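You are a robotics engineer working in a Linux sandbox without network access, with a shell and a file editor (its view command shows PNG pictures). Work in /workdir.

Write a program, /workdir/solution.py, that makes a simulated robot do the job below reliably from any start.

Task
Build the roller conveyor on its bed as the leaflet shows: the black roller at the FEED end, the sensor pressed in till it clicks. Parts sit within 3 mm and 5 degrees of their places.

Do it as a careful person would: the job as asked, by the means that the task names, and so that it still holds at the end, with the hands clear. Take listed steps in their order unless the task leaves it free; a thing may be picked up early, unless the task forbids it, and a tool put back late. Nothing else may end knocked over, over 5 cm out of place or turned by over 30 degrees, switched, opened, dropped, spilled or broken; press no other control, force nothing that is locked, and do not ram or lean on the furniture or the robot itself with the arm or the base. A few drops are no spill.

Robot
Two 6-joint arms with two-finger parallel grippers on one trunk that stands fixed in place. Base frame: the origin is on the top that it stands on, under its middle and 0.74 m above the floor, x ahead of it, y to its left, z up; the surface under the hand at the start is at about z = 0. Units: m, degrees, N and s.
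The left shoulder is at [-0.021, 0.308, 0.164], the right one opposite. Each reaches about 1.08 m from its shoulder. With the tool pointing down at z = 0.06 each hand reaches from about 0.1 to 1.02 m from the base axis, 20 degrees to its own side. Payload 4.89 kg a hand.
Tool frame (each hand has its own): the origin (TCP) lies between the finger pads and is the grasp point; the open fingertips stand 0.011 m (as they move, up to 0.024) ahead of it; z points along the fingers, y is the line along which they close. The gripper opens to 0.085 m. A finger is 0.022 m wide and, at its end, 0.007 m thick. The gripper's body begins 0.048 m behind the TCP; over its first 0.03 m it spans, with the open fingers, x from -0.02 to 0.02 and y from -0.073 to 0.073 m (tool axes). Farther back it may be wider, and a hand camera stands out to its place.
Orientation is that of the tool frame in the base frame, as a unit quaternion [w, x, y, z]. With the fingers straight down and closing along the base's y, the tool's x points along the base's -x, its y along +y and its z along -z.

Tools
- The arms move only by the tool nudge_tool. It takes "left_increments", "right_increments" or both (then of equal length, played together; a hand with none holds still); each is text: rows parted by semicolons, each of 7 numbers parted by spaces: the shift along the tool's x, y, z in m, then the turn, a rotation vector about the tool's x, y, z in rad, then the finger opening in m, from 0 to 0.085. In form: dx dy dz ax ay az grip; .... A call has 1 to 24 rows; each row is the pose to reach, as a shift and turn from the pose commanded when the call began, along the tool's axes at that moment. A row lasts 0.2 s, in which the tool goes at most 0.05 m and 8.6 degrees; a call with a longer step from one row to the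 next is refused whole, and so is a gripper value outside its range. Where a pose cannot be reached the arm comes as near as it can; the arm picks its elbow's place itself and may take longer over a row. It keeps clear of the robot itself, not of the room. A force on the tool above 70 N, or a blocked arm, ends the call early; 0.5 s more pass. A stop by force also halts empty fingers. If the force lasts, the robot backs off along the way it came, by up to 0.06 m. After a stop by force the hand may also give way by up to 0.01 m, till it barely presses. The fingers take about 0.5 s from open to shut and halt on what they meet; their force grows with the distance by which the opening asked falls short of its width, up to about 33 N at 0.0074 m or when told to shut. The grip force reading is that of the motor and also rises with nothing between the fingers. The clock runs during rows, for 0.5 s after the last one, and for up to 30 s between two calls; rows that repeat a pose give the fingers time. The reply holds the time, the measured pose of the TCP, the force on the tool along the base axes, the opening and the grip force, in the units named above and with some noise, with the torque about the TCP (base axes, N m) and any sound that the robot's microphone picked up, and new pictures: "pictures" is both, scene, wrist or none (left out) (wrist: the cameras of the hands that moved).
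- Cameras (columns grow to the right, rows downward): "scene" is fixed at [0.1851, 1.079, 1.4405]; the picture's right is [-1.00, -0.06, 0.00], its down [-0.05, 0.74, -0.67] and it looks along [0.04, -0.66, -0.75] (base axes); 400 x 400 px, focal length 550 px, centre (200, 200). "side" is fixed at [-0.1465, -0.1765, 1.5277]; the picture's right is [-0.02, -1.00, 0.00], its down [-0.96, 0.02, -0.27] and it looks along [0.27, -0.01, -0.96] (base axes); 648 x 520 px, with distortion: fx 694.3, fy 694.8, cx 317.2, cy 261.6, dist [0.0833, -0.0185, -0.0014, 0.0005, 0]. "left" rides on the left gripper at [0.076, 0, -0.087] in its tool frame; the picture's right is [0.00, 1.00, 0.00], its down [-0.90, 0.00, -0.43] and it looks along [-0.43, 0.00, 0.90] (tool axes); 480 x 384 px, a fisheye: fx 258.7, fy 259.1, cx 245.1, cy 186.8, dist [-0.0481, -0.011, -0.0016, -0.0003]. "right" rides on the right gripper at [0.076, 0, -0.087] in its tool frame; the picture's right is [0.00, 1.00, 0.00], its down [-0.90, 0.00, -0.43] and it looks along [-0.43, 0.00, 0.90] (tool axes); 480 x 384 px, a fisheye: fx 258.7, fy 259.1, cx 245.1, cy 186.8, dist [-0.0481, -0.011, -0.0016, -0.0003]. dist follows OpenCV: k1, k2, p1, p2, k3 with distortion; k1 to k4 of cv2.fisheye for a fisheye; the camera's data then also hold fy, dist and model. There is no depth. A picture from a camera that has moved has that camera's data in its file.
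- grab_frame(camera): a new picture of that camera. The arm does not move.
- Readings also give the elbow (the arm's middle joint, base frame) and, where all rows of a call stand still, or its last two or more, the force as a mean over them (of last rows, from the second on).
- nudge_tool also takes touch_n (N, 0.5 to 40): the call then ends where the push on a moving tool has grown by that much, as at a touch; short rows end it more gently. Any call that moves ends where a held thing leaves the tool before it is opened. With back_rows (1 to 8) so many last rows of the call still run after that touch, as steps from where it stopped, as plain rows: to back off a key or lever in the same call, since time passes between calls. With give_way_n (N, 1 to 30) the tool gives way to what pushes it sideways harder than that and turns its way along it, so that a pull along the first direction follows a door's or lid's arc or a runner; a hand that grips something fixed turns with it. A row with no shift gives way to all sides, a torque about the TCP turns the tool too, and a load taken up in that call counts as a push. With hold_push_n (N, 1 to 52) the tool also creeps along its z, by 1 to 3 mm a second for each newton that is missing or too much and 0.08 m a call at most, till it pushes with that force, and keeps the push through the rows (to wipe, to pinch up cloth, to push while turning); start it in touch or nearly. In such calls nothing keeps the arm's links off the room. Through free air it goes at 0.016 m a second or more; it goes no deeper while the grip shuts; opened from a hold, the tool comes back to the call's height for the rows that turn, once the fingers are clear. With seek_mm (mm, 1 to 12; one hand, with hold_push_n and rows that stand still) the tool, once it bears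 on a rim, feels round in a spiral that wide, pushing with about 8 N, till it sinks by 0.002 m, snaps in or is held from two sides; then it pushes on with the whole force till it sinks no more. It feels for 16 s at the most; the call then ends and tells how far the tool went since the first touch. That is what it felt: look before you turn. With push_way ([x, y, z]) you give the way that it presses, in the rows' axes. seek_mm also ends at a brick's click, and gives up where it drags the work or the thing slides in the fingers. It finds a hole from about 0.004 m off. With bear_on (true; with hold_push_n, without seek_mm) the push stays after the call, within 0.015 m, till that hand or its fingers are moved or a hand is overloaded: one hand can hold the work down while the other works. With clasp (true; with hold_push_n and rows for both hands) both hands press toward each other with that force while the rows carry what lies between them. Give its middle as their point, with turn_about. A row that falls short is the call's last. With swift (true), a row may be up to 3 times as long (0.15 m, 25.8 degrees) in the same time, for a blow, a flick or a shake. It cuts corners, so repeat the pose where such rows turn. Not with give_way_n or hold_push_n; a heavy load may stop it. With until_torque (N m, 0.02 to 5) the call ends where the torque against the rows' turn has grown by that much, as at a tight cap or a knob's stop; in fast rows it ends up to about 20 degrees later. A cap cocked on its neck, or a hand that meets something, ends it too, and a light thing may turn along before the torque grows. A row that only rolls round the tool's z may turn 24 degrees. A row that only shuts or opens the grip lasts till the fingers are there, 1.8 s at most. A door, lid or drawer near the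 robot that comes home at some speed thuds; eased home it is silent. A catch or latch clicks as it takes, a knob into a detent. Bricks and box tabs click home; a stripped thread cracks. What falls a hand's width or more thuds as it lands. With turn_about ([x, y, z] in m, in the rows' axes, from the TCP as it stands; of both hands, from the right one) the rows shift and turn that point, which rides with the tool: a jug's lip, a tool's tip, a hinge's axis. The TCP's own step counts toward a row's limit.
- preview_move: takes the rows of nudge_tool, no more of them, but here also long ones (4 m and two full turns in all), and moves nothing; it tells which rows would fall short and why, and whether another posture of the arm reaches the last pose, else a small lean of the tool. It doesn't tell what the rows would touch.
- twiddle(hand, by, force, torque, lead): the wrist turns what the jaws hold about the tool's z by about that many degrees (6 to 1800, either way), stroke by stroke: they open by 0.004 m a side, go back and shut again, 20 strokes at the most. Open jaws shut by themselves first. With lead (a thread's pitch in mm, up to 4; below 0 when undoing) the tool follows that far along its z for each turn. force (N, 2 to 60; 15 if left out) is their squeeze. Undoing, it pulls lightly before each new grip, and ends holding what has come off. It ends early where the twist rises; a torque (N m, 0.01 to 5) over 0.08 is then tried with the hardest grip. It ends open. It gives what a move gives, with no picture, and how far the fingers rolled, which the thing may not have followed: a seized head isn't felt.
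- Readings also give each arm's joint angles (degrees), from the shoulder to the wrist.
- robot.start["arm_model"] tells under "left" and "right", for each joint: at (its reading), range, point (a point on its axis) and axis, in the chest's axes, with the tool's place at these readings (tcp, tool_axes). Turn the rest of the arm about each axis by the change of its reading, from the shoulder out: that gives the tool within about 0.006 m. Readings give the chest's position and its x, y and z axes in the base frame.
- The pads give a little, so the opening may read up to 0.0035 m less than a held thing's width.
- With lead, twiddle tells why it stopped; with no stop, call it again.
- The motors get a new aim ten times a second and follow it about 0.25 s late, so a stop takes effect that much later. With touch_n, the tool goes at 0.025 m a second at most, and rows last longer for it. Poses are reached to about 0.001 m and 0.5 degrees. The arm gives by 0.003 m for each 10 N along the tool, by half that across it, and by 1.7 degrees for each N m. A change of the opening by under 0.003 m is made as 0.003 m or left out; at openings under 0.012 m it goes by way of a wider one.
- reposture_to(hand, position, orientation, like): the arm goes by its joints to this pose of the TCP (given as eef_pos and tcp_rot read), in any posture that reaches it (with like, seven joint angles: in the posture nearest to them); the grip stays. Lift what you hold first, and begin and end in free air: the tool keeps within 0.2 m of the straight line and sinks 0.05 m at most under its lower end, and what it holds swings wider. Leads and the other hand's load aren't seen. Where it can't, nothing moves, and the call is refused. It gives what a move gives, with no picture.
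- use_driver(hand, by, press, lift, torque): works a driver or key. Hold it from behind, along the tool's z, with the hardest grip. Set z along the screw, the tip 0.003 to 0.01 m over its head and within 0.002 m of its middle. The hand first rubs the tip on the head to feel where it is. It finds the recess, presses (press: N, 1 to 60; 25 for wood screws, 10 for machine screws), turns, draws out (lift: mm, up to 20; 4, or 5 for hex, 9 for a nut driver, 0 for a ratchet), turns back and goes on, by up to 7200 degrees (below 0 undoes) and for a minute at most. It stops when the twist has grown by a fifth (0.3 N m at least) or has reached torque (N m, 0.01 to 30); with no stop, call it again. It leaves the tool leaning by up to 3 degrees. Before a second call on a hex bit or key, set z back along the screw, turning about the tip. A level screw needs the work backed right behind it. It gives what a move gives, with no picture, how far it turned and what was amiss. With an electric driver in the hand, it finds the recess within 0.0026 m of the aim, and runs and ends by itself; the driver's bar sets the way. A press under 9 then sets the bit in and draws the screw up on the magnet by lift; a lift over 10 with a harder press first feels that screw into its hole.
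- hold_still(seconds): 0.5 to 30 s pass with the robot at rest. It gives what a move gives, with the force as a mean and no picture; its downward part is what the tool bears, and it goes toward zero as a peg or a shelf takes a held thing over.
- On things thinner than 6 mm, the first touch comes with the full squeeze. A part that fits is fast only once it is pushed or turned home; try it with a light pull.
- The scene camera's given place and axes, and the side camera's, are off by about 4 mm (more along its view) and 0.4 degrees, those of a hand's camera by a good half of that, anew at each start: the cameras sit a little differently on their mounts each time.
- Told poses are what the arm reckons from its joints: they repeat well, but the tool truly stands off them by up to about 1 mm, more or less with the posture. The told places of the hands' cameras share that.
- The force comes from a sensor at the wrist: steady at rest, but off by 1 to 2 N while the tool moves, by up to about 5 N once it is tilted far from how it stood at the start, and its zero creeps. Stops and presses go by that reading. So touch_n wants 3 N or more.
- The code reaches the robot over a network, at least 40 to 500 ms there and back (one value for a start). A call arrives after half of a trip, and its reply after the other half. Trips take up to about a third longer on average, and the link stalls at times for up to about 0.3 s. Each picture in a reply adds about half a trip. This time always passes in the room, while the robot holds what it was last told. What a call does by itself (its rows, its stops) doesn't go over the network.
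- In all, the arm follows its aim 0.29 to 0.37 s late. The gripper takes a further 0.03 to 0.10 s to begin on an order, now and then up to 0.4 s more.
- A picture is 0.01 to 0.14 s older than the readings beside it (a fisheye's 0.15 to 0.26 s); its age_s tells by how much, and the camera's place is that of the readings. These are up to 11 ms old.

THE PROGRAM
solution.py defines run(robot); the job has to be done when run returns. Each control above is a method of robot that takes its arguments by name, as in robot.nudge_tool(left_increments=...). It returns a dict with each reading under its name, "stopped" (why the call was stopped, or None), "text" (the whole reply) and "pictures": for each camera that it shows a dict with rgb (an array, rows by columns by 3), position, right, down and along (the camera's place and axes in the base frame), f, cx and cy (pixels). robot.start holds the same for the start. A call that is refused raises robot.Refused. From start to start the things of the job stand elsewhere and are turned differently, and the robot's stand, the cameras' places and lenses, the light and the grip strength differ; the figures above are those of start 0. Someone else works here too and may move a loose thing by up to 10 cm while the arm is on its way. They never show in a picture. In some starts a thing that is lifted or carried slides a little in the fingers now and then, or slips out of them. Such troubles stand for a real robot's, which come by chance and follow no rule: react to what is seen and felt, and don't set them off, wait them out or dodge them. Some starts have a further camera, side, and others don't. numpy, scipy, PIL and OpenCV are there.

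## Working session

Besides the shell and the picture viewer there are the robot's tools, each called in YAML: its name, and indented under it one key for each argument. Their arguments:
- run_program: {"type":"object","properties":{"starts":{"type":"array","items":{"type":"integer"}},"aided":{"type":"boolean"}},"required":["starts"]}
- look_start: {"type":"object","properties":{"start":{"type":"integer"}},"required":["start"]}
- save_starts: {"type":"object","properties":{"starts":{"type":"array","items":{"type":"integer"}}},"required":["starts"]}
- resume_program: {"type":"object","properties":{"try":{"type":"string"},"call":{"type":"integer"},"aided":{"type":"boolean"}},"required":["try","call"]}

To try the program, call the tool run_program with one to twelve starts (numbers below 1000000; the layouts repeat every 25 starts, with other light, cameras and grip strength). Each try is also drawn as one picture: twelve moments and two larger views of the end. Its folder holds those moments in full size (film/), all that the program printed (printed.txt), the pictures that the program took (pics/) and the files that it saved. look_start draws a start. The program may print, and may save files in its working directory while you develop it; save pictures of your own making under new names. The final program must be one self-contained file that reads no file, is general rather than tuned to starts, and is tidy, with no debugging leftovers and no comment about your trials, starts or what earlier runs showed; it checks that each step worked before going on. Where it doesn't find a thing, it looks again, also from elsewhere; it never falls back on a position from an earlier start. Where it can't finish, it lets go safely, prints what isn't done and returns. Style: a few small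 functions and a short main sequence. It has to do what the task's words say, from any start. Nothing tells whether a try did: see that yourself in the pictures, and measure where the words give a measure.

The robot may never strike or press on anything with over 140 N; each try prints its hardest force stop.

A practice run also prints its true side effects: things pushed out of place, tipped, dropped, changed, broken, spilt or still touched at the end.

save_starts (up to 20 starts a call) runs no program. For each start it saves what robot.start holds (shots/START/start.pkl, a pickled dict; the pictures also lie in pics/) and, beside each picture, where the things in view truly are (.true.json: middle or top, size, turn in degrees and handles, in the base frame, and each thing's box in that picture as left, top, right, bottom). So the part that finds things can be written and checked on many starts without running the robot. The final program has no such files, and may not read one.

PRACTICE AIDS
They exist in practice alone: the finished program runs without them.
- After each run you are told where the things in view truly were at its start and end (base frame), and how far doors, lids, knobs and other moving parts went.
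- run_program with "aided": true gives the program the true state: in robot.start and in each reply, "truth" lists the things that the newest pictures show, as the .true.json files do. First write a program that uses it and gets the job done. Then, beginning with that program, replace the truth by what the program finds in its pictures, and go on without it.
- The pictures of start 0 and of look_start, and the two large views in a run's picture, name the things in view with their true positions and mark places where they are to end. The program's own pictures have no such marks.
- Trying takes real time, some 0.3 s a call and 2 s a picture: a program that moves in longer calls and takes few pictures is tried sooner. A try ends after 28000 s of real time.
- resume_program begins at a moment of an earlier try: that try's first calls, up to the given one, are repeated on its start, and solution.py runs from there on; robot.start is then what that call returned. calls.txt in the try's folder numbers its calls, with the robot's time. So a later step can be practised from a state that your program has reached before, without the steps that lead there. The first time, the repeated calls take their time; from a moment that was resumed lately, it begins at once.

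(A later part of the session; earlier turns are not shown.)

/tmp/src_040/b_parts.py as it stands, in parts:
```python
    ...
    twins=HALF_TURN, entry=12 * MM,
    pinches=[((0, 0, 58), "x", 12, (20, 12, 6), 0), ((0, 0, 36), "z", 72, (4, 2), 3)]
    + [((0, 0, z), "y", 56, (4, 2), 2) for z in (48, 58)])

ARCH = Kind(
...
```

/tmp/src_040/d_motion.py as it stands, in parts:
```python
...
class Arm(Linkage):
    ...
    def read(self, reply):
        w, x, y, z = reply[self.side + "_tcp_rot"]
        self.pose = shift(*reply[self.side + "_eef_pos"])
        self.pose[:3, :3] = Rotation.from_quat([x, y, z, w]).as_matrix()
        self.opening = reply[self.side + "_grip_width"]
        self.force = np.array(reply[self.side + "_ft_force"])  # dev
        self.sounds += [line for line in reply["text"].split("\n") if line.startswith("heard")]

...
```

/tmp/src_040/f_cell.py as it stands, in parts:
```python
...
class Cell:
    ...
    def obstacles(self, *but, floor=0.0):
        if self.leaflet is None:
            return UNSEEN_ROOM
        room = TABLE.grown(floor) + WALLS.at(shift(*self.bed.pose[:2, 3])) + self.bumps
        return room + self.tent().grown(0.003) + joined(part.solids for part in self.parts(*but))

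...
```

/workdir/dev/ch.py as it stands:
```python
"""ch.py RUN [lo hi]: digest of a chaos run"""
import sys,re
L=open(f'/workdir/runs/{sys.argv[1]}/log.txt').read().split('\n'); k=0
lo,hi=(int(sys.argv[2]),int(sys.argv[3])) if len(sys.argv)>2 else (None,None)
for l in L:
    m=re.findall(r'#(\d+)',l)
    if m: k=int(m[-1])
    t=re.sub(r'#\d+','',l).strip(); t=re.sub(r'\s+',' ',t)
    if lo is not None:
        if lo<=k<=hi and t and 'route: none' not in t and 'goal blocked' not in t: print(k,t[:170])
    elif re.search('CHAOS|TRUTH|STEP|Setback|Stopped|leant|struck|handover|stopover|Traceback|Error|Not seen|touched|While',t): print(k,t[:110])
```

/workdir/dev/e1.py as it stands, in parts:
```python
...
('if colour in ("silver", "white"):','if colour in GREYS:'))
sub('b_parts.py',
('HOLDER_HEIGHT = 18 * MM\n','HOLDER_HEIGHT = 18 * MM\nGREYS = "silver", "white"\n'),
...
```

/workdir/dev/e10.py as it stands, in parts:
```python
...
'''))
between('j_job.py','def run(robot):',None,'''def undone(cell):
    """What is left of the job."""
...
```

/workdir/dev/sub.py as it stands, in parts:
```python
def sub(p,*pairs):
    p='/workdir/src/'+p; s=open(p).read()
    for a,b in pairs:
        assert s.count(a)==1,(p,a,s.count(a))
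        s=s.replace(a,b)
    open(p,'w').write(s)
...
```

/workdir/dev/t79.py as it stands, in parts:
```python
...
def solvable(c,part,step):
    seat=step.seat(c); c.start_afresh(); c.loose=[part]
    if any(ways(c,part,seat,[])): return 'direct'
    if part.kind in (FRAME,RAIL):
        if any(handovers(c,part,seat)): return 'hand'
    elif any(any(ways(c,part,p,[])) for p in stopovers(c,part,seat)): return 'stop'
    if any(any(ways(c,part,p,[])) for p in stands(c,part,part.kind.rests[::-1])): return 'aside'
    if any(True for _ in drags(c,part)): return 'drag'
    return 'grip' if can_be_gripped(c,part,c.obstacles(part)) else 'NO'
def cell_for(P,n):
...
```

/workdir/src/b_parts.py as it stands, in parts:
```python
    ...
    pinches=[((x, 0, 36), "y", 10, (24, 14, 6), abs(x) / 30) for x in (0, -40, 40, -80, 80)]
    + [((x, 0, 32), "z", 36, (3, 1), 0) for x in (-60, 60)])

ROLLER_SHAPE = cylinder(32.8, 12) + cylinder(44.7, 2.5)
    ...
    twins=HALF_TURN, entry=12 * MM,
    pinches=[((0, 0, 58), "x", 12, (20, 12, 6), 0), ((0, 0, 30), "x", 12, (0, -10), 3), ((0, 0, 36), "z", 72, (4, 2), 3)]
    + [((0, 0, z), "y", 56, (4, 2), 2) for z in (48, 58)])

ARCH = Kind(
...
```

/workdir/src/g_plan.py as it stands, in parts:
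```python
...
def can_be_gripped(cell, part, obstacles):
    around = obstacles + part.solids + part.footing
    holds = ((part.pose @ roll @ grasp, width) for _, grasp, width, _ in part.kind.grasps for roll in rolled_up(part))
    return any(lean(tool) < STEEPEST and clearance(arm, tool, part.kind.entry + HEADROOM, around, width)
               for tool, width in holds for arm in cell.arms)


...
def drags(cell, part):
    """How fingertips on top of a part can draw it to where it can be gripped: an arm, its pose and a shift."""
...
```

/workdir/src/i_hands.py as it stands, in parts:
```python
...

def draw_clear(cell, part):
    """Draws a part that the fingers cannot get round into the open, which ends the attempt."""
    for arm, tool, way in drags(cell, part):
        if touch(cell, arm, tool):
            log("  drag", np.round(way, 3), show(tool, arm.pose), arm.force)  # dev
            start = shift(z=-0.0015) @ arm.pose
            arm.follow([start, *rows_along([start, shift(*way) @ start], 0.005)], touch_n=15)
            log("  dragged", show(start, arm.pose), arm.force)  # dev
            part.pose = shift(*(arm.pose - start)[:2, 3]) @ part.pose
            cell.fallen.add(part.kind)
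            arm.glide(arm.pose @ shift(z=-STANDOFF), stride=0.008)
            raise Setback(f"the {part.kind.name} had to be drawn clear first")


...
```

View /workdir/dev/v.png

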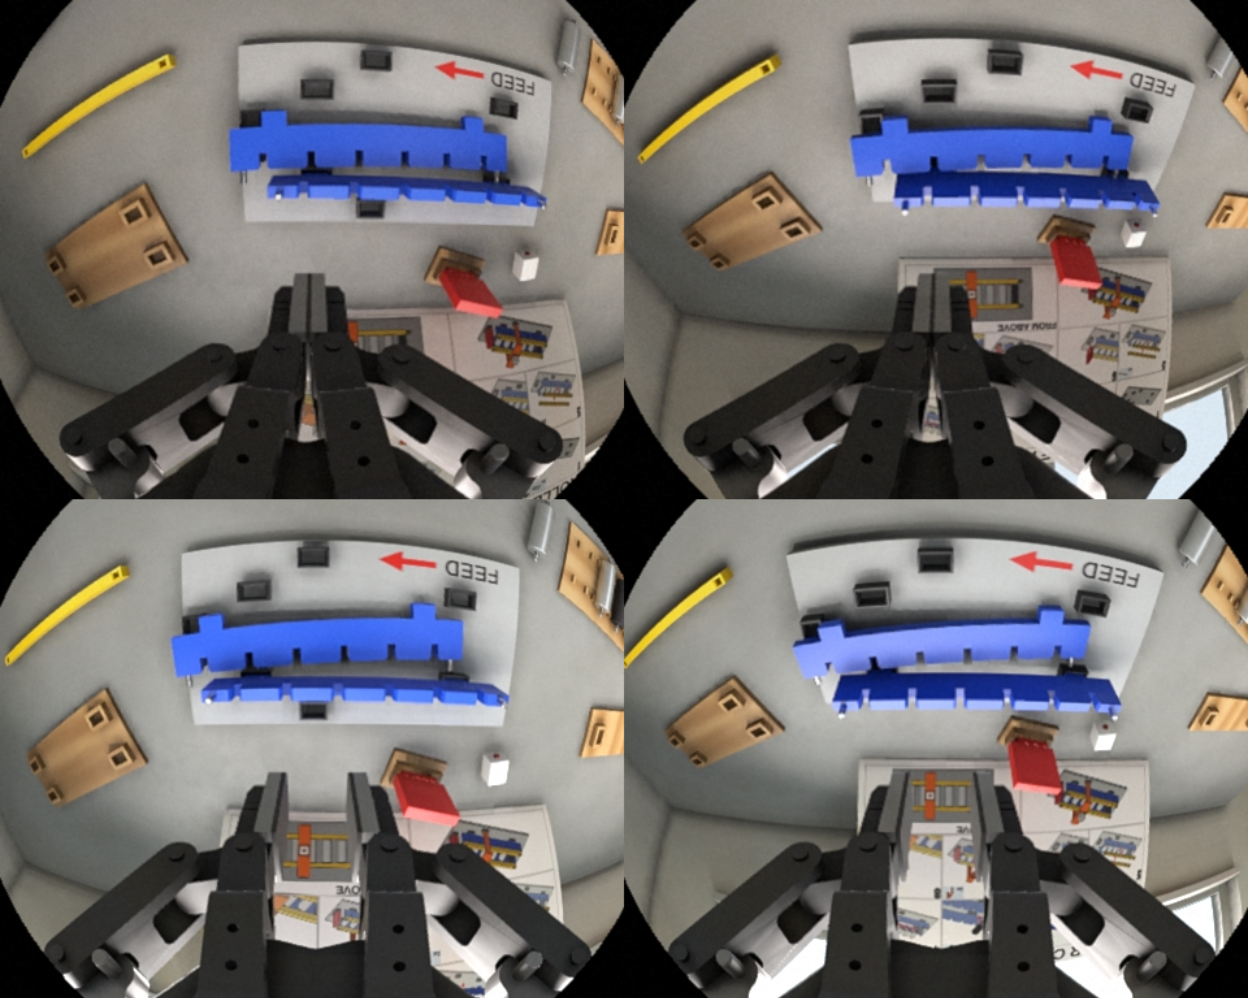

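```bash
cd /workdir && cp -r src /tmp/src_drag && cp /tmp/src_040/i_hands.py src/i_hands.py && cp /tmp/src_040/g_plan.py src/g_plan.py && cat > /tmp/e2.py <<'EOF'
import sys; sys.path.insert(0,'/workdir/dev')
from sub import *
sub('j_job.py',('        draw_clear(cell, part)\n',''))
sub('b_parts.py',
('''    + [((x, 0, 32), "z", 36, (3, 1), 0) for x in (-60, 60)])
''','''    + [((x, 0, 32), "z", 36, (3, 1), 0) for x in (-60, 60)] + [((x, 0, 2), "x", 20, (4, 2), 4) for x in (-90, 90)])
'''),
('''    pinches=[((0, 0, 58), "x", 12, (20, 12, 6), 0), ((0, 0, 30), "x", 12, (0, -10), 3), ((0, 0, 36), "z", 72, (4, 2), 3)]
    + [((0, 0, z), "y", 56, (4, 2), 2) for z in (48, 58)])
''','''    pinches=[((0, 0, 58), "x", 12, (20, 12, 6), 0), ((0, 0, 36), "z", 72, (4, 2), 3)]
    + [((0, 0, z), "y", 56, (4, 2), 2) for z in (48, 58)] + [((0, y, 30), "x", 12, (8, 2), 3) for y in (-18, 18)])
'''))
s=open('/workdir/dev/t79.py').read()
s=s.replace("    if any(True for _ in drags(c,part)): return 'drag'\n","").replace("can_be_gripped(c,part,c.obstacles(part))","can_be_gripped(c,part)")
open('/workdir/dev/t79.py','w').write(s)
EOF
python /tmp/e2.py; cat dev/resume.json
```

```text
[["039_start716", 153, 152, 1, 282.8]]
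```

resume_program:
  try: "039_start716"
  call: 152

```text
start 716: the program ran to its end; ended at 523 s after 97 calls; force stops 0; side effects: none; picture: runs/042_start716/film.png
truly, at the start (base frame, m): side frame middle [0.417, -0.317, 0.039], turned -68.0 degrees; guide rail middle [0.064, -0.196, 0.008], turned 65.0 degrees; side frame middle [0.467, -0.297, 0.039], turned -68.0 degrees; guide rail middle [0.26, -0.299, 0.008], turned -76.0 degrees; drive roller middle [0.217, 0.392, 0.018], turned -107.0 degrees; roller middle [0.205, 0.354, 0.018], turned -107.0 degrees; roller middle [0.169, 0.245, 0.012], turned -108.0 degrees; roller middle [0.262, 0.546, 0.016], turned -16.0 degrees; roller middle [0.24, 0.468, 0.018], turned -107.0 degrees; roller middle [0.229, 0.43, 0.018], turned -107.0 degrees; sensor arch middle [0.386, 0.561, 0.062], turned -24.0 degrees; end stop middle [0.455, 0.116, 0.044], turned -16.0 degrees; counting sensor middle [0.446, 0.212, 0.012], turned -172.0 degrees; leaflet middle [0.603, 0.114, 0.133], turned -91.0 degrees; frame rack middle [0.442, -0.307, 0.009], turned -68.0 degrees; slotted block middle [0.455, 0.116, 0.009], turned -16.0 degrees
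truly, at the end (base frame, m): side frame middle [0.35, 0.05, 0.043], turned 90.0 degrees; guide rail middle [0.064, -0.196, 0.008], turned 65.0 degrees; side frame middle [0.27, 0.05, 0.043], turned 90.0 degrees; guide rail middle [0.26, -0.299, 0.008], turned -76.0 degrees; drive roller middle [0.217, 0.392, 0.018], turned -107.0 degrees; roller middle [0.205, 0.354, 0.018], turned -107.0 degrees; roller middle [0.169, 0.245, 0.012], turned -108.0 degrees; roller middle [0.262, 0.546, 0.016], turned -16.0 degrees; roller middle [0.24, 0.468, 0.018], turned -107.0 degrees; roller middle [0.229, 0.43, 0.018], turned -107.0 degrees; sensor arch middle [0.386, 0.561, 0.062], turned -24.0 degrees; end stop middle [0.455, 0.116, 0.044], turned -16.0 degrees; counting sensor middle [0.446, 0.212, 0.012], turned -172.0 degrees; arch stand middle [0.4, 0.454, 0.009], turned 2.0 degrees; frame rack middle [0.442, -0.307, 0.009], turned -68.0 degrees
['Setback: the fingers did not get hold of the side frame.', 'Setback: the fingers did not get hold of the side frame.', 'Setback: the side frame had to be set aside first.', 'STEP DONE side frame 95']
```

```bash
cd /workdir && cut -c1-190 runs/042_start716/log.txt | grep -v lookalikes | sed 's/ *#[0-9]*//g' | head -60
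```

```text
    look side frame [0.32  0.016 0.027] 0.19 2 [([0.319, 0.016, 0.028], 0.77)]
  handover [ 0.44 -0.3   0.11] [0.04  0.    0.047]
  left lean 3 0.0245 0.0245 0.3 [-0.09   0.022  0.008]
    hover [-0.5, 1.5, 0.7, 1.4, 0.0, 0.3] support 0.83
    confirm side frame support 0.83 share 0.97
    touched [-0.7, -0.4, -8.9, -0.2, -0.1, 0.2] [-0.5 -0.5  1.1] 0.002
    grip 0.0256 [-0.7, -0.5, -8.9, -0.1, 0.1, 0.2] [-0.3 -0.1  0.9]
Setback: the fingers did not get hold of the side frame.
    look side frame [0.32  0.015 0.029] 0.19 2 [([0.319, 0.015, 0.028], 0.77)]
  handover [ 0.36 -0.3   0.11] [-0.04   0.     0.047]
  left lean 12 0.0245 0.0245 0.3 [0.09  0.022 0.002]
    hover [-0.1, 0.3, 0.4, 0.3, 0.1, 0.3] support 0.88
    confirm side frame support 0.88 share 0.97
    touched [-0.2, -0.1, -3.3, -0.1, -0.0, -0.2] [1.2 0.3 2.6] 0.002
    grip 0.0256 [-0.1, -0.1, -3.3, 0.1, -0.0, -0.1] [0.7 0.9 1.9]
Setback: the fingers did not get hold of the side frame.
    look side frame [0.319 0.016 0.028] 0.19 2 [([0.319, 0.016, 0.028], 0.76)]
  set aside side frame [ 0.55 -0.5   0.  ] 0.0
  right lean 12 0.0245 0.0245 0.3 [-0.09   0.022  0.002]
    hover [-0.5, 1.1, 0.3, 1.1, 0.1, 0.2] support 0.90
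    confirm side frame support 0.90 share 0.98
    grip 0.0202 [0.0, -0.2, 0.5, -0.0, 0.0, -0.4] [ 0.9 -0.8  0.3]
    in hand [-0.1, -0.1, 0.6, -0.3, -0.6, 0.4] support 0.82 evidence 234 views 1
    lowered [-0.2 -0.1  0.2] [-0.5 -1.1  0.6]
Setback: the side frame had to be set aside first.
    look side frame [ 0.55  -0.466  0.006] 0.19 2 [([0.55, -0.466, 0.005], 0.81)]
  handover [ 0.44 -0.3   0.11] [0.04  0.    0.047]
  right lean 2 0.058 0.058 0.3 [-0.06   0.02   0.032]
    hover [0.1, 0.0, -0.4, -0.6, 0.0, -0.3] support 0.85
    confirm side frame support 0.85 share 0.96
    grip 0.036 [-0.2, -0.1, -0.1, 0.0, -0.5, -0.1] [ 0.2 -0.8  1.4]
    in hand [0.2, -0.2, -0.8, 0.0, 0.3, 0.2] support 0.81 evidence 425 views 1
    in hand [-0.2, 0.0, 0.4, -0.0, -0.4, -0.0] support 0.84 evidence 430 views 1
    hover [-0.3, -1.3, 0.5, -0.3, 0.1, 0.2] support 0.83
    confirm side frame support 0.83 share 0.94
    grip 0.0101 [-0.6, -0.5, -0.9, -0.6, 0.0, -0.0] [-0.5 -1.7  3.3]
    in hand [0.3, -0.3, -0.7, -0.1, 0.3, -0.2] support 0.88 evidence 246 views 1
    in hand [0.1, 0.0, -0.0, -0.0, -0.1, 0.1] support 0.87 evidence 282 views 1
    bed [-0.8, -0.3, -0.0, -0.0, 0.0, -0.0] 0.75
    lowered [-0.1  0.4  0.6] [0.2 0.7 1.8]
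    bed [0.2, 0.2, -0.0, -0.0, 0.0, -0.0] 0.79
    placed side frame [-0.4, -0.4, 0.5, 0.0, -0.1, 0.0] 1.1 support 0.97
  STEP DONE side frame 95
```

```bash
cd /workdir && python - <<'EOF'
import sys; sys.path.insert(0,'/workdir/dev')
from sub import *
sub('b_parts.py',('[((x, 0, 2), "x", 20, (4, 2), 4) for x in (-90, 90)]','[((x, 0, 0), "x", 20, (4, 2), 4) for x in (-90, 90)]'))
EOF
python dev/build.py; ls runs/*/states.pkl | sed 's/runs.//;s/.states.pkl//' | tr '\n' ' '; df -h /workdir | tail -1
cd dev; (timeout 560 python t79.py 039_start708 2 1,8,9 14 > /tmp/mc2.txt 2>&1 &  timeout 560 python t79.py 039_start708 3 0,10,11,12 12 > /tmp/mc3.txt 2>&1; wait); cat /tmp/mc2.txt /tmp/mc3.txt
```

```text
wrapper
016_start0 016_start17 017_start0 017_start1 017_start2 019_start26 019_start28 019_start46 020_start28 020_start46 021_start28 021_start32 021_start33 021_start39 022_start32 022_start33 022_start54 022_start55 022_start56 022_start59 024_start3 025_start10 025_start16 025_start7 025_start9 026_start7 027_start10 028_start204 028_start205 028_start211 028_start212 028_start218 028_start219 028_start220 029_start308 029_start312 029_start314 029_start315 029_start322 029_start323 030_start308 031_start204 032_start308 033_start400 033_start401 033_start402 033_start403 033_start406 033_start407 033_start424 034_start504 034_start509 034_start510 034_start513 034_start516 034_start517 034_start521 036_start601 036_start602 036_start605 036_start609 036_start611 036_start618 036_start620 039_start708 039_start716 039_start724 041_start716 042_start716 /dev/vda        252G   11G   72G  13% /
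039_start708 1 side frame {'hand': 14} 134
039_start708 8 guide rail {'hand': 9, 'direct': 4, 'NO': 1} 238
039_start708 9 guide rail {'direct': 7, 'hand': 7} 148
039_start708 0 side frame {'hand': 12} 87
039_start708 10 end stop {'direct': 7, 'stop': 5} 127
039_start708 11 sensor arch {'direct': 12} 72
039_start708 12 sensor {'direct': 10, 'stop': 2} 35
```

run_program:
  starts: [800,801,802,803,804,805,806]

```text
start 800: the program ran to its end; ended at 909 s after 498 calls; force stops 0; side effects: none; picture: runs/043_start800/film.png
truly, at the start (base frame, m): side frame middle [0.405, -0.608, 0.039], turned -99.0 degrees; guide rail middle [0.046, -0.587, 0.008], turned -51.0 degrees; side frame middle [0.458, -0.616, 0.039], turned -99.0 degrees; guide rail middle [0.305, -0.56, 0.008], turned -91.0 degrees; drive roller middle [0.232, 0.045, 0.018], turned -87.0 degrees; roller middle [0.234, 0.005, 0.018], turned -87.0 degrees; roller middle [0.236, -0.035, 0.018], turned -87.0 degrees; roller middle [0.295, 0.286, 0.012], turned -31.0 degrees; roller middle [0.148, 0.126, 0.015], turned 103.0 degrees; roller middle [0.23, 0.085, 0.018], turned -87.0 degrees; sensor arch middle [0.38, 0.229, 0.062], turned 12.0 degrees; end stop middle [0.454, -0.132, 0.044], turned -34.0 degrees; counting sensor middle [0.367, -0.03, 0.012], turned 36.0 degrees; leaflet middle [0.618, -0.166, 0.133], turned -88.0 degrees; slotted block middle [0.454, -0.132, 0.009], turned -34.0 degrees; arch stand middle [0.37, 0.119, 0.009], turned -13.0 degrees
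truly, at the end (base frame, m): side frame middle [0.27, -0.25, 0.043], turned 90.0 degrees; guide rail middle [0.27, -0.249, 0.07], turned 90.0 degrees; side frame middle [0.35, -0.25, 0.043], turned 90.0 degrees; guide rail middle [0.35, -0.25, 0.07], turned 90.0 degrees; drive roller middle [0.309, -0.149, 0.051], turned -90.0 degrees; roller middle [0.311, -0.309, 0.051], turned -90.0 degrees; roller middle [0.31, -0.23, 0.051], turned -90.0 degrees; roller middle [0.31, -0.269, 0.051], turned -90.0 degrees; roller middle [0.31, -0.35, 0.051], turned 90.0 degrees; roller middle [0.311, -0.19, 0.051], turned -90.0 degrees; sensor arch middle [0.31, -0.29, 0.07], turned -90.0 degrees; end stop middle [0.31, -0.396, 0.048], turned -90.0 degrees; counting sensor middle [0.31, -0.29, 0.135], turned 90.0 degrees; leaflet middle [0.618, -0.166, 0.133], turned -88.0 degrees
MB 359 cpu 79 setbacks 1 [] The conveyor is built; the sensor has clicked.

start 801: the program ran to its end; ended at 826 s after 438 calls; force stops 0; side effects: none; picture: runs/043_start801/film.png
truly, at the start (base frame, m): side frame middle [0.412, -0.357, 0.039], turned -75.0 degrees; guide rail middle [0.155, -0.292, 0.008], turned 91.0 degrees; side frame middle [0.464, -0.342, 0.039], turned -75.0 degrees; guide rail middle [0.283, -0.375, 0.008], turned -68.0 degrees; drive roller middle [0.265, 0.262, 0.018], turned -83.0 degrees; roller middle [0.27, 0.222, 0.018], turned -83.0 degrees; roller middle [0.275, 0.183, 0.018], turned -83.0 degrees; roller middle [0.063, 0.307, 0.012], turned 93.0 degrees; roller middle [0.255, 0.341, 0.018], turned -83.0 degrees; roller middle [0.26, 0.302, 0.018], turned -83.0 degrees; sensor arch middle [0.564, 0.307, 0.058], turned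 -26.0 degrees; end stop middle [0.476, 0.018, 0.044], turned -25.0 degrees; counting sensor middle [0.367, 0.17, 0.012], turned 50.0 degrees; leaflet middle [0.636, -0.023, 0.133], turned -90.0 degrees; frame rack middle [0.438, -0.35, 0.009], turned -75.0 degrees; arch stand middle [0.41, 0.315, 0.009], turned 0.0 degrees
truly, at the end (base frame, m): side frame middle [0.35, -0.05, 0.043], turned 90.0 degrees; guide rail middle [0.35, -0.05, 0.07], turned 90.0 degrees; side frame middle [0.27, -0.05, 0.043], turned 90.0 degrees; guide rail middle [0.27, -0.051, 0.07], turned -90.0 degrees; drive roller middle [0.31, 0.05, 0.051], turned -90.0 degrees; roller middle [0.31, -0.07, 0.051], turned -90.0 degrees; roller middle [0.311, 0.01, 0.051], turned -89.0 degrees; roller middle [0.311, -0.15, 0.051], turned 90.0 degrees; roller middle [0.311, -0.11, 0.051], turned -89.0 degrees; roller middle [0.31, -0.03, 0.051], turned -90.0 degrees; sensor arch middle [0.31, -0.09, 0.07], turned -90.0 degrees; end stop middle [0.31, -0.196, 0.048], turned -90.0 degrees; counting sensor middle [0.31, -0.09, 0.135], turned 89.0 degrees; frame rack middle [0.438, -0.35, 0.009], turned -75.0 degrees; arch stand middle [0.41, 0.315, 0.009], turned 0.0 degrees
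MB 391 cpu 79 setbacks 0 [] The conveyor is built; the sensor has clicked.

start 802: the program ran to its end; ended at 826 s after 433 calls; force stops 0; side effects: none; picture: runs/043_start802/film.png
truly, at the start (base frame, m): side frame middle [0.413, -0.573, 0.039], turned -77.0 degrees; guide rail middle [0.111, -0.598, 0.008], turned -166.0 degrees; side frame middle [0.466, -0.56, 0.039], turned -77.0 degrees; guide rail middle [0.323, -0.568, 0.008], turned -90.0 degrees; drive roller middle [0.161, -0.066, 0.012], turned -138.0 degrees; roller middle [0.275, 0.016, 0.018], turned -90.0 degrees; roller middle [0.275, -0.024, 0.018], turned -90.0 degrees; roller middle [0.067, 0.158, 0.012], turned 9.0 degrees; roller middle [0.275, 0.136, 0.018], turned -90.0 degrees; roller middle [0.275, 0.096, 0.018], turned -90.0 degrees; sensor arch middle [0.5, 0.006, 0.058], turned 86.0 degrees; end stop middle [0.455, -0.191, 0.044], turned -30.0 degrees; counting sensor middle [0.373, -0.03, 0.012], turned -85.0 degrees; leaflet middle [0.633, -0.254, 0.133], turned -89.0 degrees; slotted block middle [0.455, -0.191, 0.009], turned -30.0 degrees; arch stand middle [0.496, 0.095, 0.009], turned 0.0 degrees
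truly, at the end (base frame, m): side frame middle [0.27, -0.249, 0.043], turned 90.0 degrees; guide rail middle [0.351, -0.249, 0.07], turned -90.0 degrees; side frame middle [0.35, -0.249, 0.043], turned 90.0 degrees; guide rail middle [0.27, -0.249, 0.07], turned 90.0 degrees; drive roller middle [0.309, -0.149, 0.051], turned 90.0 degrees; roller middle [0.31, -0.309, 0.051], turned -90.0 degrees; roller middle [0.31, -0.269, 0.051], turned -90.0 degrees; roller middle [0.31, -0.349, 0.051], turned -90.0 degrees; roller middle [0.31, -0.189, 0.051], turned -90.0 degrees; roller middle [0.31, -0.229, 0.051], turned -90.0 degrees; sensor arch middle [0.31, -0.29, 0.07], turned 90.0 degrees; end stop middle [0.31, -0.396, 0.048], turned -90.0 degrees; counting sensor middle [0.31, -0.29, 0.135], turned 90.0 degrees; leaflet middle [0.633, -0.254, 0.133], turned -89.0 degrees; frame rack middle [0.44, -0.566, 0.009], turned -77.0 degrees
MB 349 cpu 50 setbacks 0 [] The conveyor is built; the sensor has clicked.

start 803: the program ran to its end; ended at 832 s after 477 calls; force stops 0; side effects: none; picture: runs/043_start803/film.png
truly, at the start (base frame, m): side frame middle [0.386, -0.353, 0.039], turned -113.0 degrees; guide rail middle [0.134, -0.069, 0.008], turned 62.0 degrees; side frame middle [0.436, -0.375, 0.039], turned -113.0 degrees; guide rail middle [0.228, -0.362, 0.008], turned -60.0 degrees; drive roller middle [0.23, 0.252, 0.018], turned -83.0 degrees; roller middle [0.235, 0.212, 0.018], turned -83.0 degrees; roller middle [0.24, 0.173, 0.018], turned -83.0 degrees; roller middle [0.273, 0.466, 0.012], turned -36.0 degrees; roller middle [0.22, 0.331, 0.018], turned -83.0 degrees; roller middle [0.225, 0.292, 0.018],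 turned -83.0 degrees; sensor arch middle [0.478, 0.36, 0.013], turned -10.0 degrees; end stop middle [0.45, 0.044, 0.044], turned 11.0 degrees; counting sensor middle [0.435, 0.222, 0.012], turned 3.0 degrees; leaflet middle [0.627, 0.038, 0.133], turned -91.0 degrees; frame rack middle [0.411, -0.364, 0.009], turned -113.0 degrees; arch stand middle [0.384, 0.358, 0.009], turned -10.0 degrees
truly, at the end (base frame, m): side frame middle [0.27, -0.05, 0.043], turned -90.0 degrees; guide rail middle [0.35, -0.049, 0.07], turned 90.0 degrees; side frame middle [0.35, -0.05, 0.043], turned -90.0 degrees; guide rail middle [0.27, -0.049, 0.07], turned -90.0 degrees; drive roller middle [0.31, 0.051, 0.051], turned -90.0 degrees; roller middle [0.31, -0.149, 0.051], turned -90.0 degrees; roller middle [0.31, -0.109, 0.051], turned -90.0 degrees; roller middle [0.311, -0.07, 0.051], turned -90.0 degrees; roller middle [0.311, 0.011, 0.051], turned -90.0 degrees; roller middle [0.311, -0.029, 0.051], turned -90.0 degrees; sensor arch middle [0.31, -0.09, 0.07], turned -90.0 degrees; end stop middle [0.31, -0.196, 0.048], turned 90.0 degrees; counting sensor middle [0.31, -0.09, 0.135], turned 90.0 degrees; frame rack middle [0.411, -0.364, 0.009], turned -113.0 degrees; arch stand middle [0.384, 0.358, 0.009], turned -10.0 degrees
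MB 405 cpu 71 setbacks 1 [] The conveyor is built; the sensor has clicked.

start 804: the program ran to its end; ended at 1144 s after 477 calls; force stops 0; side effects: none; picture: runs/043_start804/film.png
truly, at the start (base frame, m): side frame middle [0.412, -0.309, 0.039], turned -90.0 degrees; guide rail middle [0.093, -0.141, 0.008], turned 81.0 degrees; side frame middle [0.466, -0.309, 0.039], turned -90.0 degrees; guide rail middle [0.289, -0.377, 0.008], turned 72.0 degrees; drive roller middle [0.198, 0.322, 0.018], turned -84.0 degrees; roller middle [0.201, 0.283, 0.018], turned -84.0 degrees; roller middle [0.205, 0.243, 0.018], turned -84.0 degrees; roller middle [0.261, 0.59, 0.012], turned 69.0 degrees; roller middle [0.19, 0.402, 0.018], turned -84.0 degrees; roller middle [0.194, 0.362, 0.018], turned -84.0 degrees; sensor arch middle [0.427, 0.415, 0.062], turned 106.0 degrees; end stop middle [0.461, 0.028, 0.044], turned -8.0 degrees; counting sensor middle [0.451, 0.177, 0.012], turned 25.0 degrees; leaflet middle [0.602, -0.008, 0.133], turned -90.0 degrees; frame rack middle [0.439, -0.309, 0.009], turned -90.0 degrees
truly, at the end (base frame, m): side frame middle [0.35, 0.0, 0.043], turned 90.0 degrees; guide rail middle [0.35, 0.001, 0.07], turned 90.0 degrees; side frame middle [0.27, 0.0, 0.043], turned 90.0 degrees; guide rail middle [0.27, -0.001, 0.07], turned 90.0 degrees; drive roller middle [0.311, 0.1, 0.051], turned -90.0 degrees; roller middle [0.309, 0.02, 0.051], turned -89.0 degrees; roller middle [0.31, -0.02, 0.051], turned -89.0 degrees; roller middle [0.31, -0.06, 0.051], turned -90.0 degrees; roller middle [0.311, -0.1, 0.051], turned 91.0 degrees; roller middle [0.309, 0.06, 0.051], turned -89.0 degrees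; sensor arch middle [0.31, -0.04, 0.07], turned 90.0 degrees; end stop middle [0.31, -0.146, 0.048], turned -90.0 degrees; counting sensor middle [0.31, -0.04, 0.135], turned 89.0 degrees; frame rack middle [0.439, -0.309, 0.009], turned -90.0 degrees; arch stand middle [0.369, 0.345, 0.009], turned 33.0 degrees
MB 394 cpu 126 setbacks 1 [] The conveyor is built; the sensor has clicked.

start 805: the program ran to its end; ended at 855 s after 467 calls; force stops 0; side effects: none; picture: runs/043_start805/film.png
truly, at the start (base frame, m): side frame middle [0.356, -0.392, 0.039], turned -102.0 degrees; guide rail middle [0.49, -0.122, 0.008], turned -89.0 degrees; side frame middle [0.409, -0.404, 0.039], turned -102.0 degrees; guide rail middle [0.087, -0.236, 0.008], turned 104.0 degrees; drive roller middle [0.201, 0.254, 0.018], turned -84.0 degrees; roller middle [0.205, 0.214, 0.018], turned -84.0 degrees; roller middle [0.209, 0.174, 0.018], turned -84.0 degrees; roller middle [0.367, 0.489, 0.012], turned 143.0 degrees; roller middle [0.193, 0.333, 0.018], turned -84.0 degrees; roller middle [0.197, 0.294, 0.018], turned -84.0 degrees; sensor arch middle [0.587, 0.263, 0.058], turned 94.0 degrees; end stop middle [0.467, 0.062, 0.044], turned 15.0 degrees; counting sensor middle [0.34, 0.232, 0.012], turned -66.0 degrees; leaflet middle [0.629, -0.05, 0.133], turned -90.0 degrees; arch stand middle [0.41, 0.315, 0.009], turned 0.0 degrees; slotted block middle [0.467, 0.062, 0.009], turned 15.0 degrees
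truly, at the end (base frame, m): side frame middle [0.27, -0.05, 0.043], turned 90.0 degrees; guide rail middle [0.35, -0.049, 0.07], turned -90.0 degrees; side frame middle [0.35, -0.05, 0.043], turned 90.0 degrees; guide rail middle [0.27, -0.049, 0.07], turned 90.0 degrees; drive roller middle [0.311, 0.051, 0.051], turned -90.0 degrees; roller middle [0.31, -0.109, 0.051], turned -90.0 degrees; roller middle [0.31, 0.011, 0.051], turned -90.0 degrees; roller middle [0.31, -0.069, 0.051], turned 90.0 degrees; roller middle [0.31, -0.029, 0.051], turned -90.0 degrees; roller middle [0.31, -0.15, 0.051], turned -90.0 degrees; sensor arch middle [0.31, -0.09, 0.07], turned 90.0 degrees; end stop middle [0.31, -0.196, 0.048], turned 90.0 degrees; counting sensor middle [0.31, -0.09, 0.135], turned 90.0 degrees; frame rack middle [0.382, -0.398, 0.009], turned -102.0 degrees; arch stand middle [0.41, 0.315, 0.009], turned 0.0 degrees
MB 395 cpu 103 setbacks 1 [] The conveyor is built; the sensor has clicked.

start 806: the program ran to its end; ended at 782 s after 452 calls; force stops 0; side effects: none; picture: runs/043_start806/film.png
truly, at the start (base frame, m): side frame middle [0.343, -0.408, 0.039], turned -91.0 degrees; guide rail middle [0.246, -0.442, 0.008], turned 93.0 degrees; side frame middle [0.397, -0.409, 0.039], turned -91.0 degrees; guide rail middle [0.081, -0.228, 0.008], turned -47.0 degrees; drive roller middle [0.271, 0.249, 0.018], turned -95.0 degrees; roller middle [0.268, 0.209, 0.018], turned -95.0 degrees; roller middle [0.361, 0.16, 0.012], turned 68.0 degrees; roller middle [0.344, 0.426, 0.012], turned 153.0 degrees; roller middle [0.278, 0.329, 0.018], turned -95.0 degrees; roller middle [0.275, 0.289, 0.018], turned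 -95.0 degrees; sensor arch middle [0.542, 0.375, 0.062], turned 60.0 degrees; end stop middle [0.458, 0.097, 0.044], turned -33.0 degrees; counting sensor middle [0.549, 0.136, 0.012], turned -99.0 degrees; leaflet middle [0.613, -0.13, 0.133], turned -92.0 degrees; arch stand middle [0.479, 0.318, 0.009], turned -19.0 degrees; slotted block middle [0.458, 0.097, 0.009], turned -33.0 degrees
truly, at the end (base frame, m): side frame middle [0.27, -0.05, 0.043], turned 90.0 degrees; guide rail middle [0.27, -0.051, 0.07], turned 90.0 degrees; side frame middle [0.35, -0.05, 0.043], turned 90.0 degrees; guide rail middle [0.35, -0.049, 0.07], turned -90.0 degrees; drive roller middle [0.309, 0.05, 0.051], turned -90.0 degrees; roller middle [0.31, -0.07, 0.051], turned -89.0 degrees; roller middle [0.31, -0.15, 0.051], turned -89.0 degrees; roller middle [0.31, -0.03, 0.051], turned 91.0 degrees; roller middle [0.31, 0.01, 0.051], turned 91.0 degrees; roller middle [0.31, -0.11, 0.051], turned -90.0 degrees; sensor arch middle [0.31, -0.09, 0.07], turned 90.0 degrees; end stop middle [0.31, -0.196, 0.048], turned -90.0 degrees; counting sensor middle [0.31, -0.09, 0.135], turned 90.0 degrees; frame rack middle [0.37, -0.409, 0.009], turned -91.0 degrees; arch stand middle [0.479, 0.318, 0.009], turned -19.0 degrees
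MB 392 cpu 54 setbacks 1 [] The conveyor is built; the sensor has clicked.
```

```bash
cd /workdir; for s in 800 803 804 805 806; do echo == $s; python dev/ch.py 043_start$s | grep -v "STEP DONE" | cut -c1-150; done
```

```text
== 800
308 Setback: the guide rail slipped out of the fingers.
318 handover [0.2 0.1 0.11] [0.04 0. 0.028]
== 803
145 touched [0.2, 0.6, -0.9, 0.2, 0.0, 0.2] [1.1 0.4 1.9] 0.006
410 Setback: the sensor is no longer where it was seen.
== 804
152 touched [0.4, 0.1, -3.9, -0.2, 0.1, 0.1] [-1.2 2.1 0.9] 0.001
152 Setback: the fingers did not get hold of the silver roller.
283 touched [-0.0, -0.1, 0.5, -0.0, 0.1, 0.2] [-0.2 1.5 1.2] 0.0
== 805
183 touched [-0.3, 0.6, 1.0, 0.0, -0.2, 0.4] [0.9 2.3 0.5] 0.001
293 handover [0.36 0.3 0.11] [-0.04 0. 0.028]
297 Setback: the guide rail is no longer where it was seen.
== 806
258 Setback: the silver roller is no longer where it was seen.
```

```bash
cd /workdir && python dev/ch.py 043_start805 280 325 | cut -c1-170; echo; python dev/ch.py 043_start804 138 175 | cut -c1-170
```

```text
285 bed [-0.1, -0.0, 0.1, -0.0, 0.0, 0.1] 0.74
285 placed silver roller [-0.8, -0.1, 0.2, -0.0, 0.0, 0.1] 0.9 support 0.86
285 STEP DONE silver roller calls 31 drops 0
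285 guide rail
293 look guide rail [ 0.491 -0.122 0.008] 0.19 2 [([0.491, -0.12, 0.008], 0.71)]
293 lookalikes [1.6, 6.2, 6.4, 93.7, -0.1, 0.1] 0.71 0.70 True
293 handover [0.36 0.3 0.11] [-0.04 0. 0.028]
293 right lean 0 0.0205 0.0205 0.3 [0.06 0.024 0.008]
297 hover [0.4, 0.0, -1.2, 0.0, -0.1, -0.0] support 0.32
297 confirm guide rail support 0.32 share 0.61
297 Setback: the guide rail is no longer where it was seen.
303 look guide rail [ 0.493 -0.119 0.006] 0.19 2 [([0.491, -0.121, 0.009], 0.8)]
303 lookalikes [-0.4, 0.4, -0.5, 2.0, 0.1, 0.0] 0.80 0.74 True
303 right lean 0 0.0165 0.034 0.3 [-0. 0. 0.028]
307 hover [-1.2, 0.2, 0.0, -0.0, 0.0, -0.2] support 0.88
307 confirm guide rail support 0.88 share 0.98
307 grip 0.0119 [0.2, -0.2, 0.5, -0.0, 0.0, -0.4] [-0.1 -0.8 0.8]
312 in hand [-0.0, 0.2, -3.4, 0.0, 0.2, 0.1] support 1.00 evidence 256 views 1
315 in hand [-0.0, 0.0, -0.2, 0.0, 0.1, -0.0] support 0.98 evidence 232 views 1
315 bed [-0.4, -0.5, -0.0, 0.0, -0.0, -0.1] 0.82
315 lowered [ 0.4 -1. 14. ] [-0.4 -2. 1.1]
315 pressed [ 0.3 -1.1 13.5] [-0.8 -7. 11.2]
315 STOP right stopped in row 8 (right hand): it sank and bears again, or is held from two sides; the commanded pose is now the measured one [ 0.3498 -0.0511 0.0893] 0.01
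315 sought [-0.9 -2.8 2.9] [-0.8 -0.7 1.2] 0.8348
324 bed [-0.0, -0.4, -0.0, 0.0, -0.0, 0.1] 0.77
324 placed guide rail [-1.5, 0.2, 0.7, -0.1, 0.2, -0.3] 2.0 support 0.93
324 STEP DONE guide rail calls 39 drops 0
324 guide rail

140 bed [0.0, -0.3, 0.0, -0.0, -0.0, -0.1] 0.85
140 placed black roller [0.1, 0.3, -0.4, -0.0, -0.0, -0.1] 0.6 support 0.83
140 STEP DONE black roller calls 31 drops 0
140 silver roller
148 look silver roller [0.191 0.401 0.019] 0.14 2 [([0.191, 0.402, 0.018], 0.9)]
148 lookalikes [0.0, -0.0, 0.1, 0.0, 0.0, 0.0] 0.90 0.90 False
148 left lean 33 0.0285 0.0285 0.3 [ 0.026 -0.005 0.019]
152 hover [0.6, -0.5, -0.2, 0.0, 0.2, -0.2] support 0.92
152 confirm silver roller support 0.92 share 0.56
152 touched [0.4, 0.1, -3.9, -0.2, 0.1, 0.1] [-1.2 2.1 0.9] 0.001
152 grip 0.0284 [0.4, 0.1, -3.9, -0.2, 0.1, 0.1] [-1.1 1.8 0.7]
152 Setback: the fingers did not get hold of the silver roller.
163 look silver roller [0.194 0.361 0.018] 0.14 2 [([0.194, 0.362, 0.019], 0.83)]
163 lookalikes [0.0, -0.1, 0.1, 0.0, 0.2, 0.1] 0.83 0.82 False
163 left lean 33 0.031 0.0285 0.3 [ 0.026 -0.005 0.019]
167 hover [0.5, -0.3, -0.1, -0.0, 0.2, 0.2] support 0.86
167 confirm silver roller support 0.86 share 0.56
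167 grip 0.024 [0.4, -0.1, 0.2, 0.0, 0.3, 0.6] [ 1.1 -1.3 7.6]
172 in hand [0.4, 0.6, -0.3, -0.4, -0.0, 0.6] support 0.81 evidence 107 views 1
175 in hand [0.1, 0.0, -0.1, 0.0, -0.1, -0.1] support 0.68 evidence 93 views 1
175 bed [0.3, 1.1, -0.0, -0.0, 0.0, 0.1] 0.80
175 lowered [-0.3 -0.1 -2.6] [-1.6 2.4 -0.7]
```

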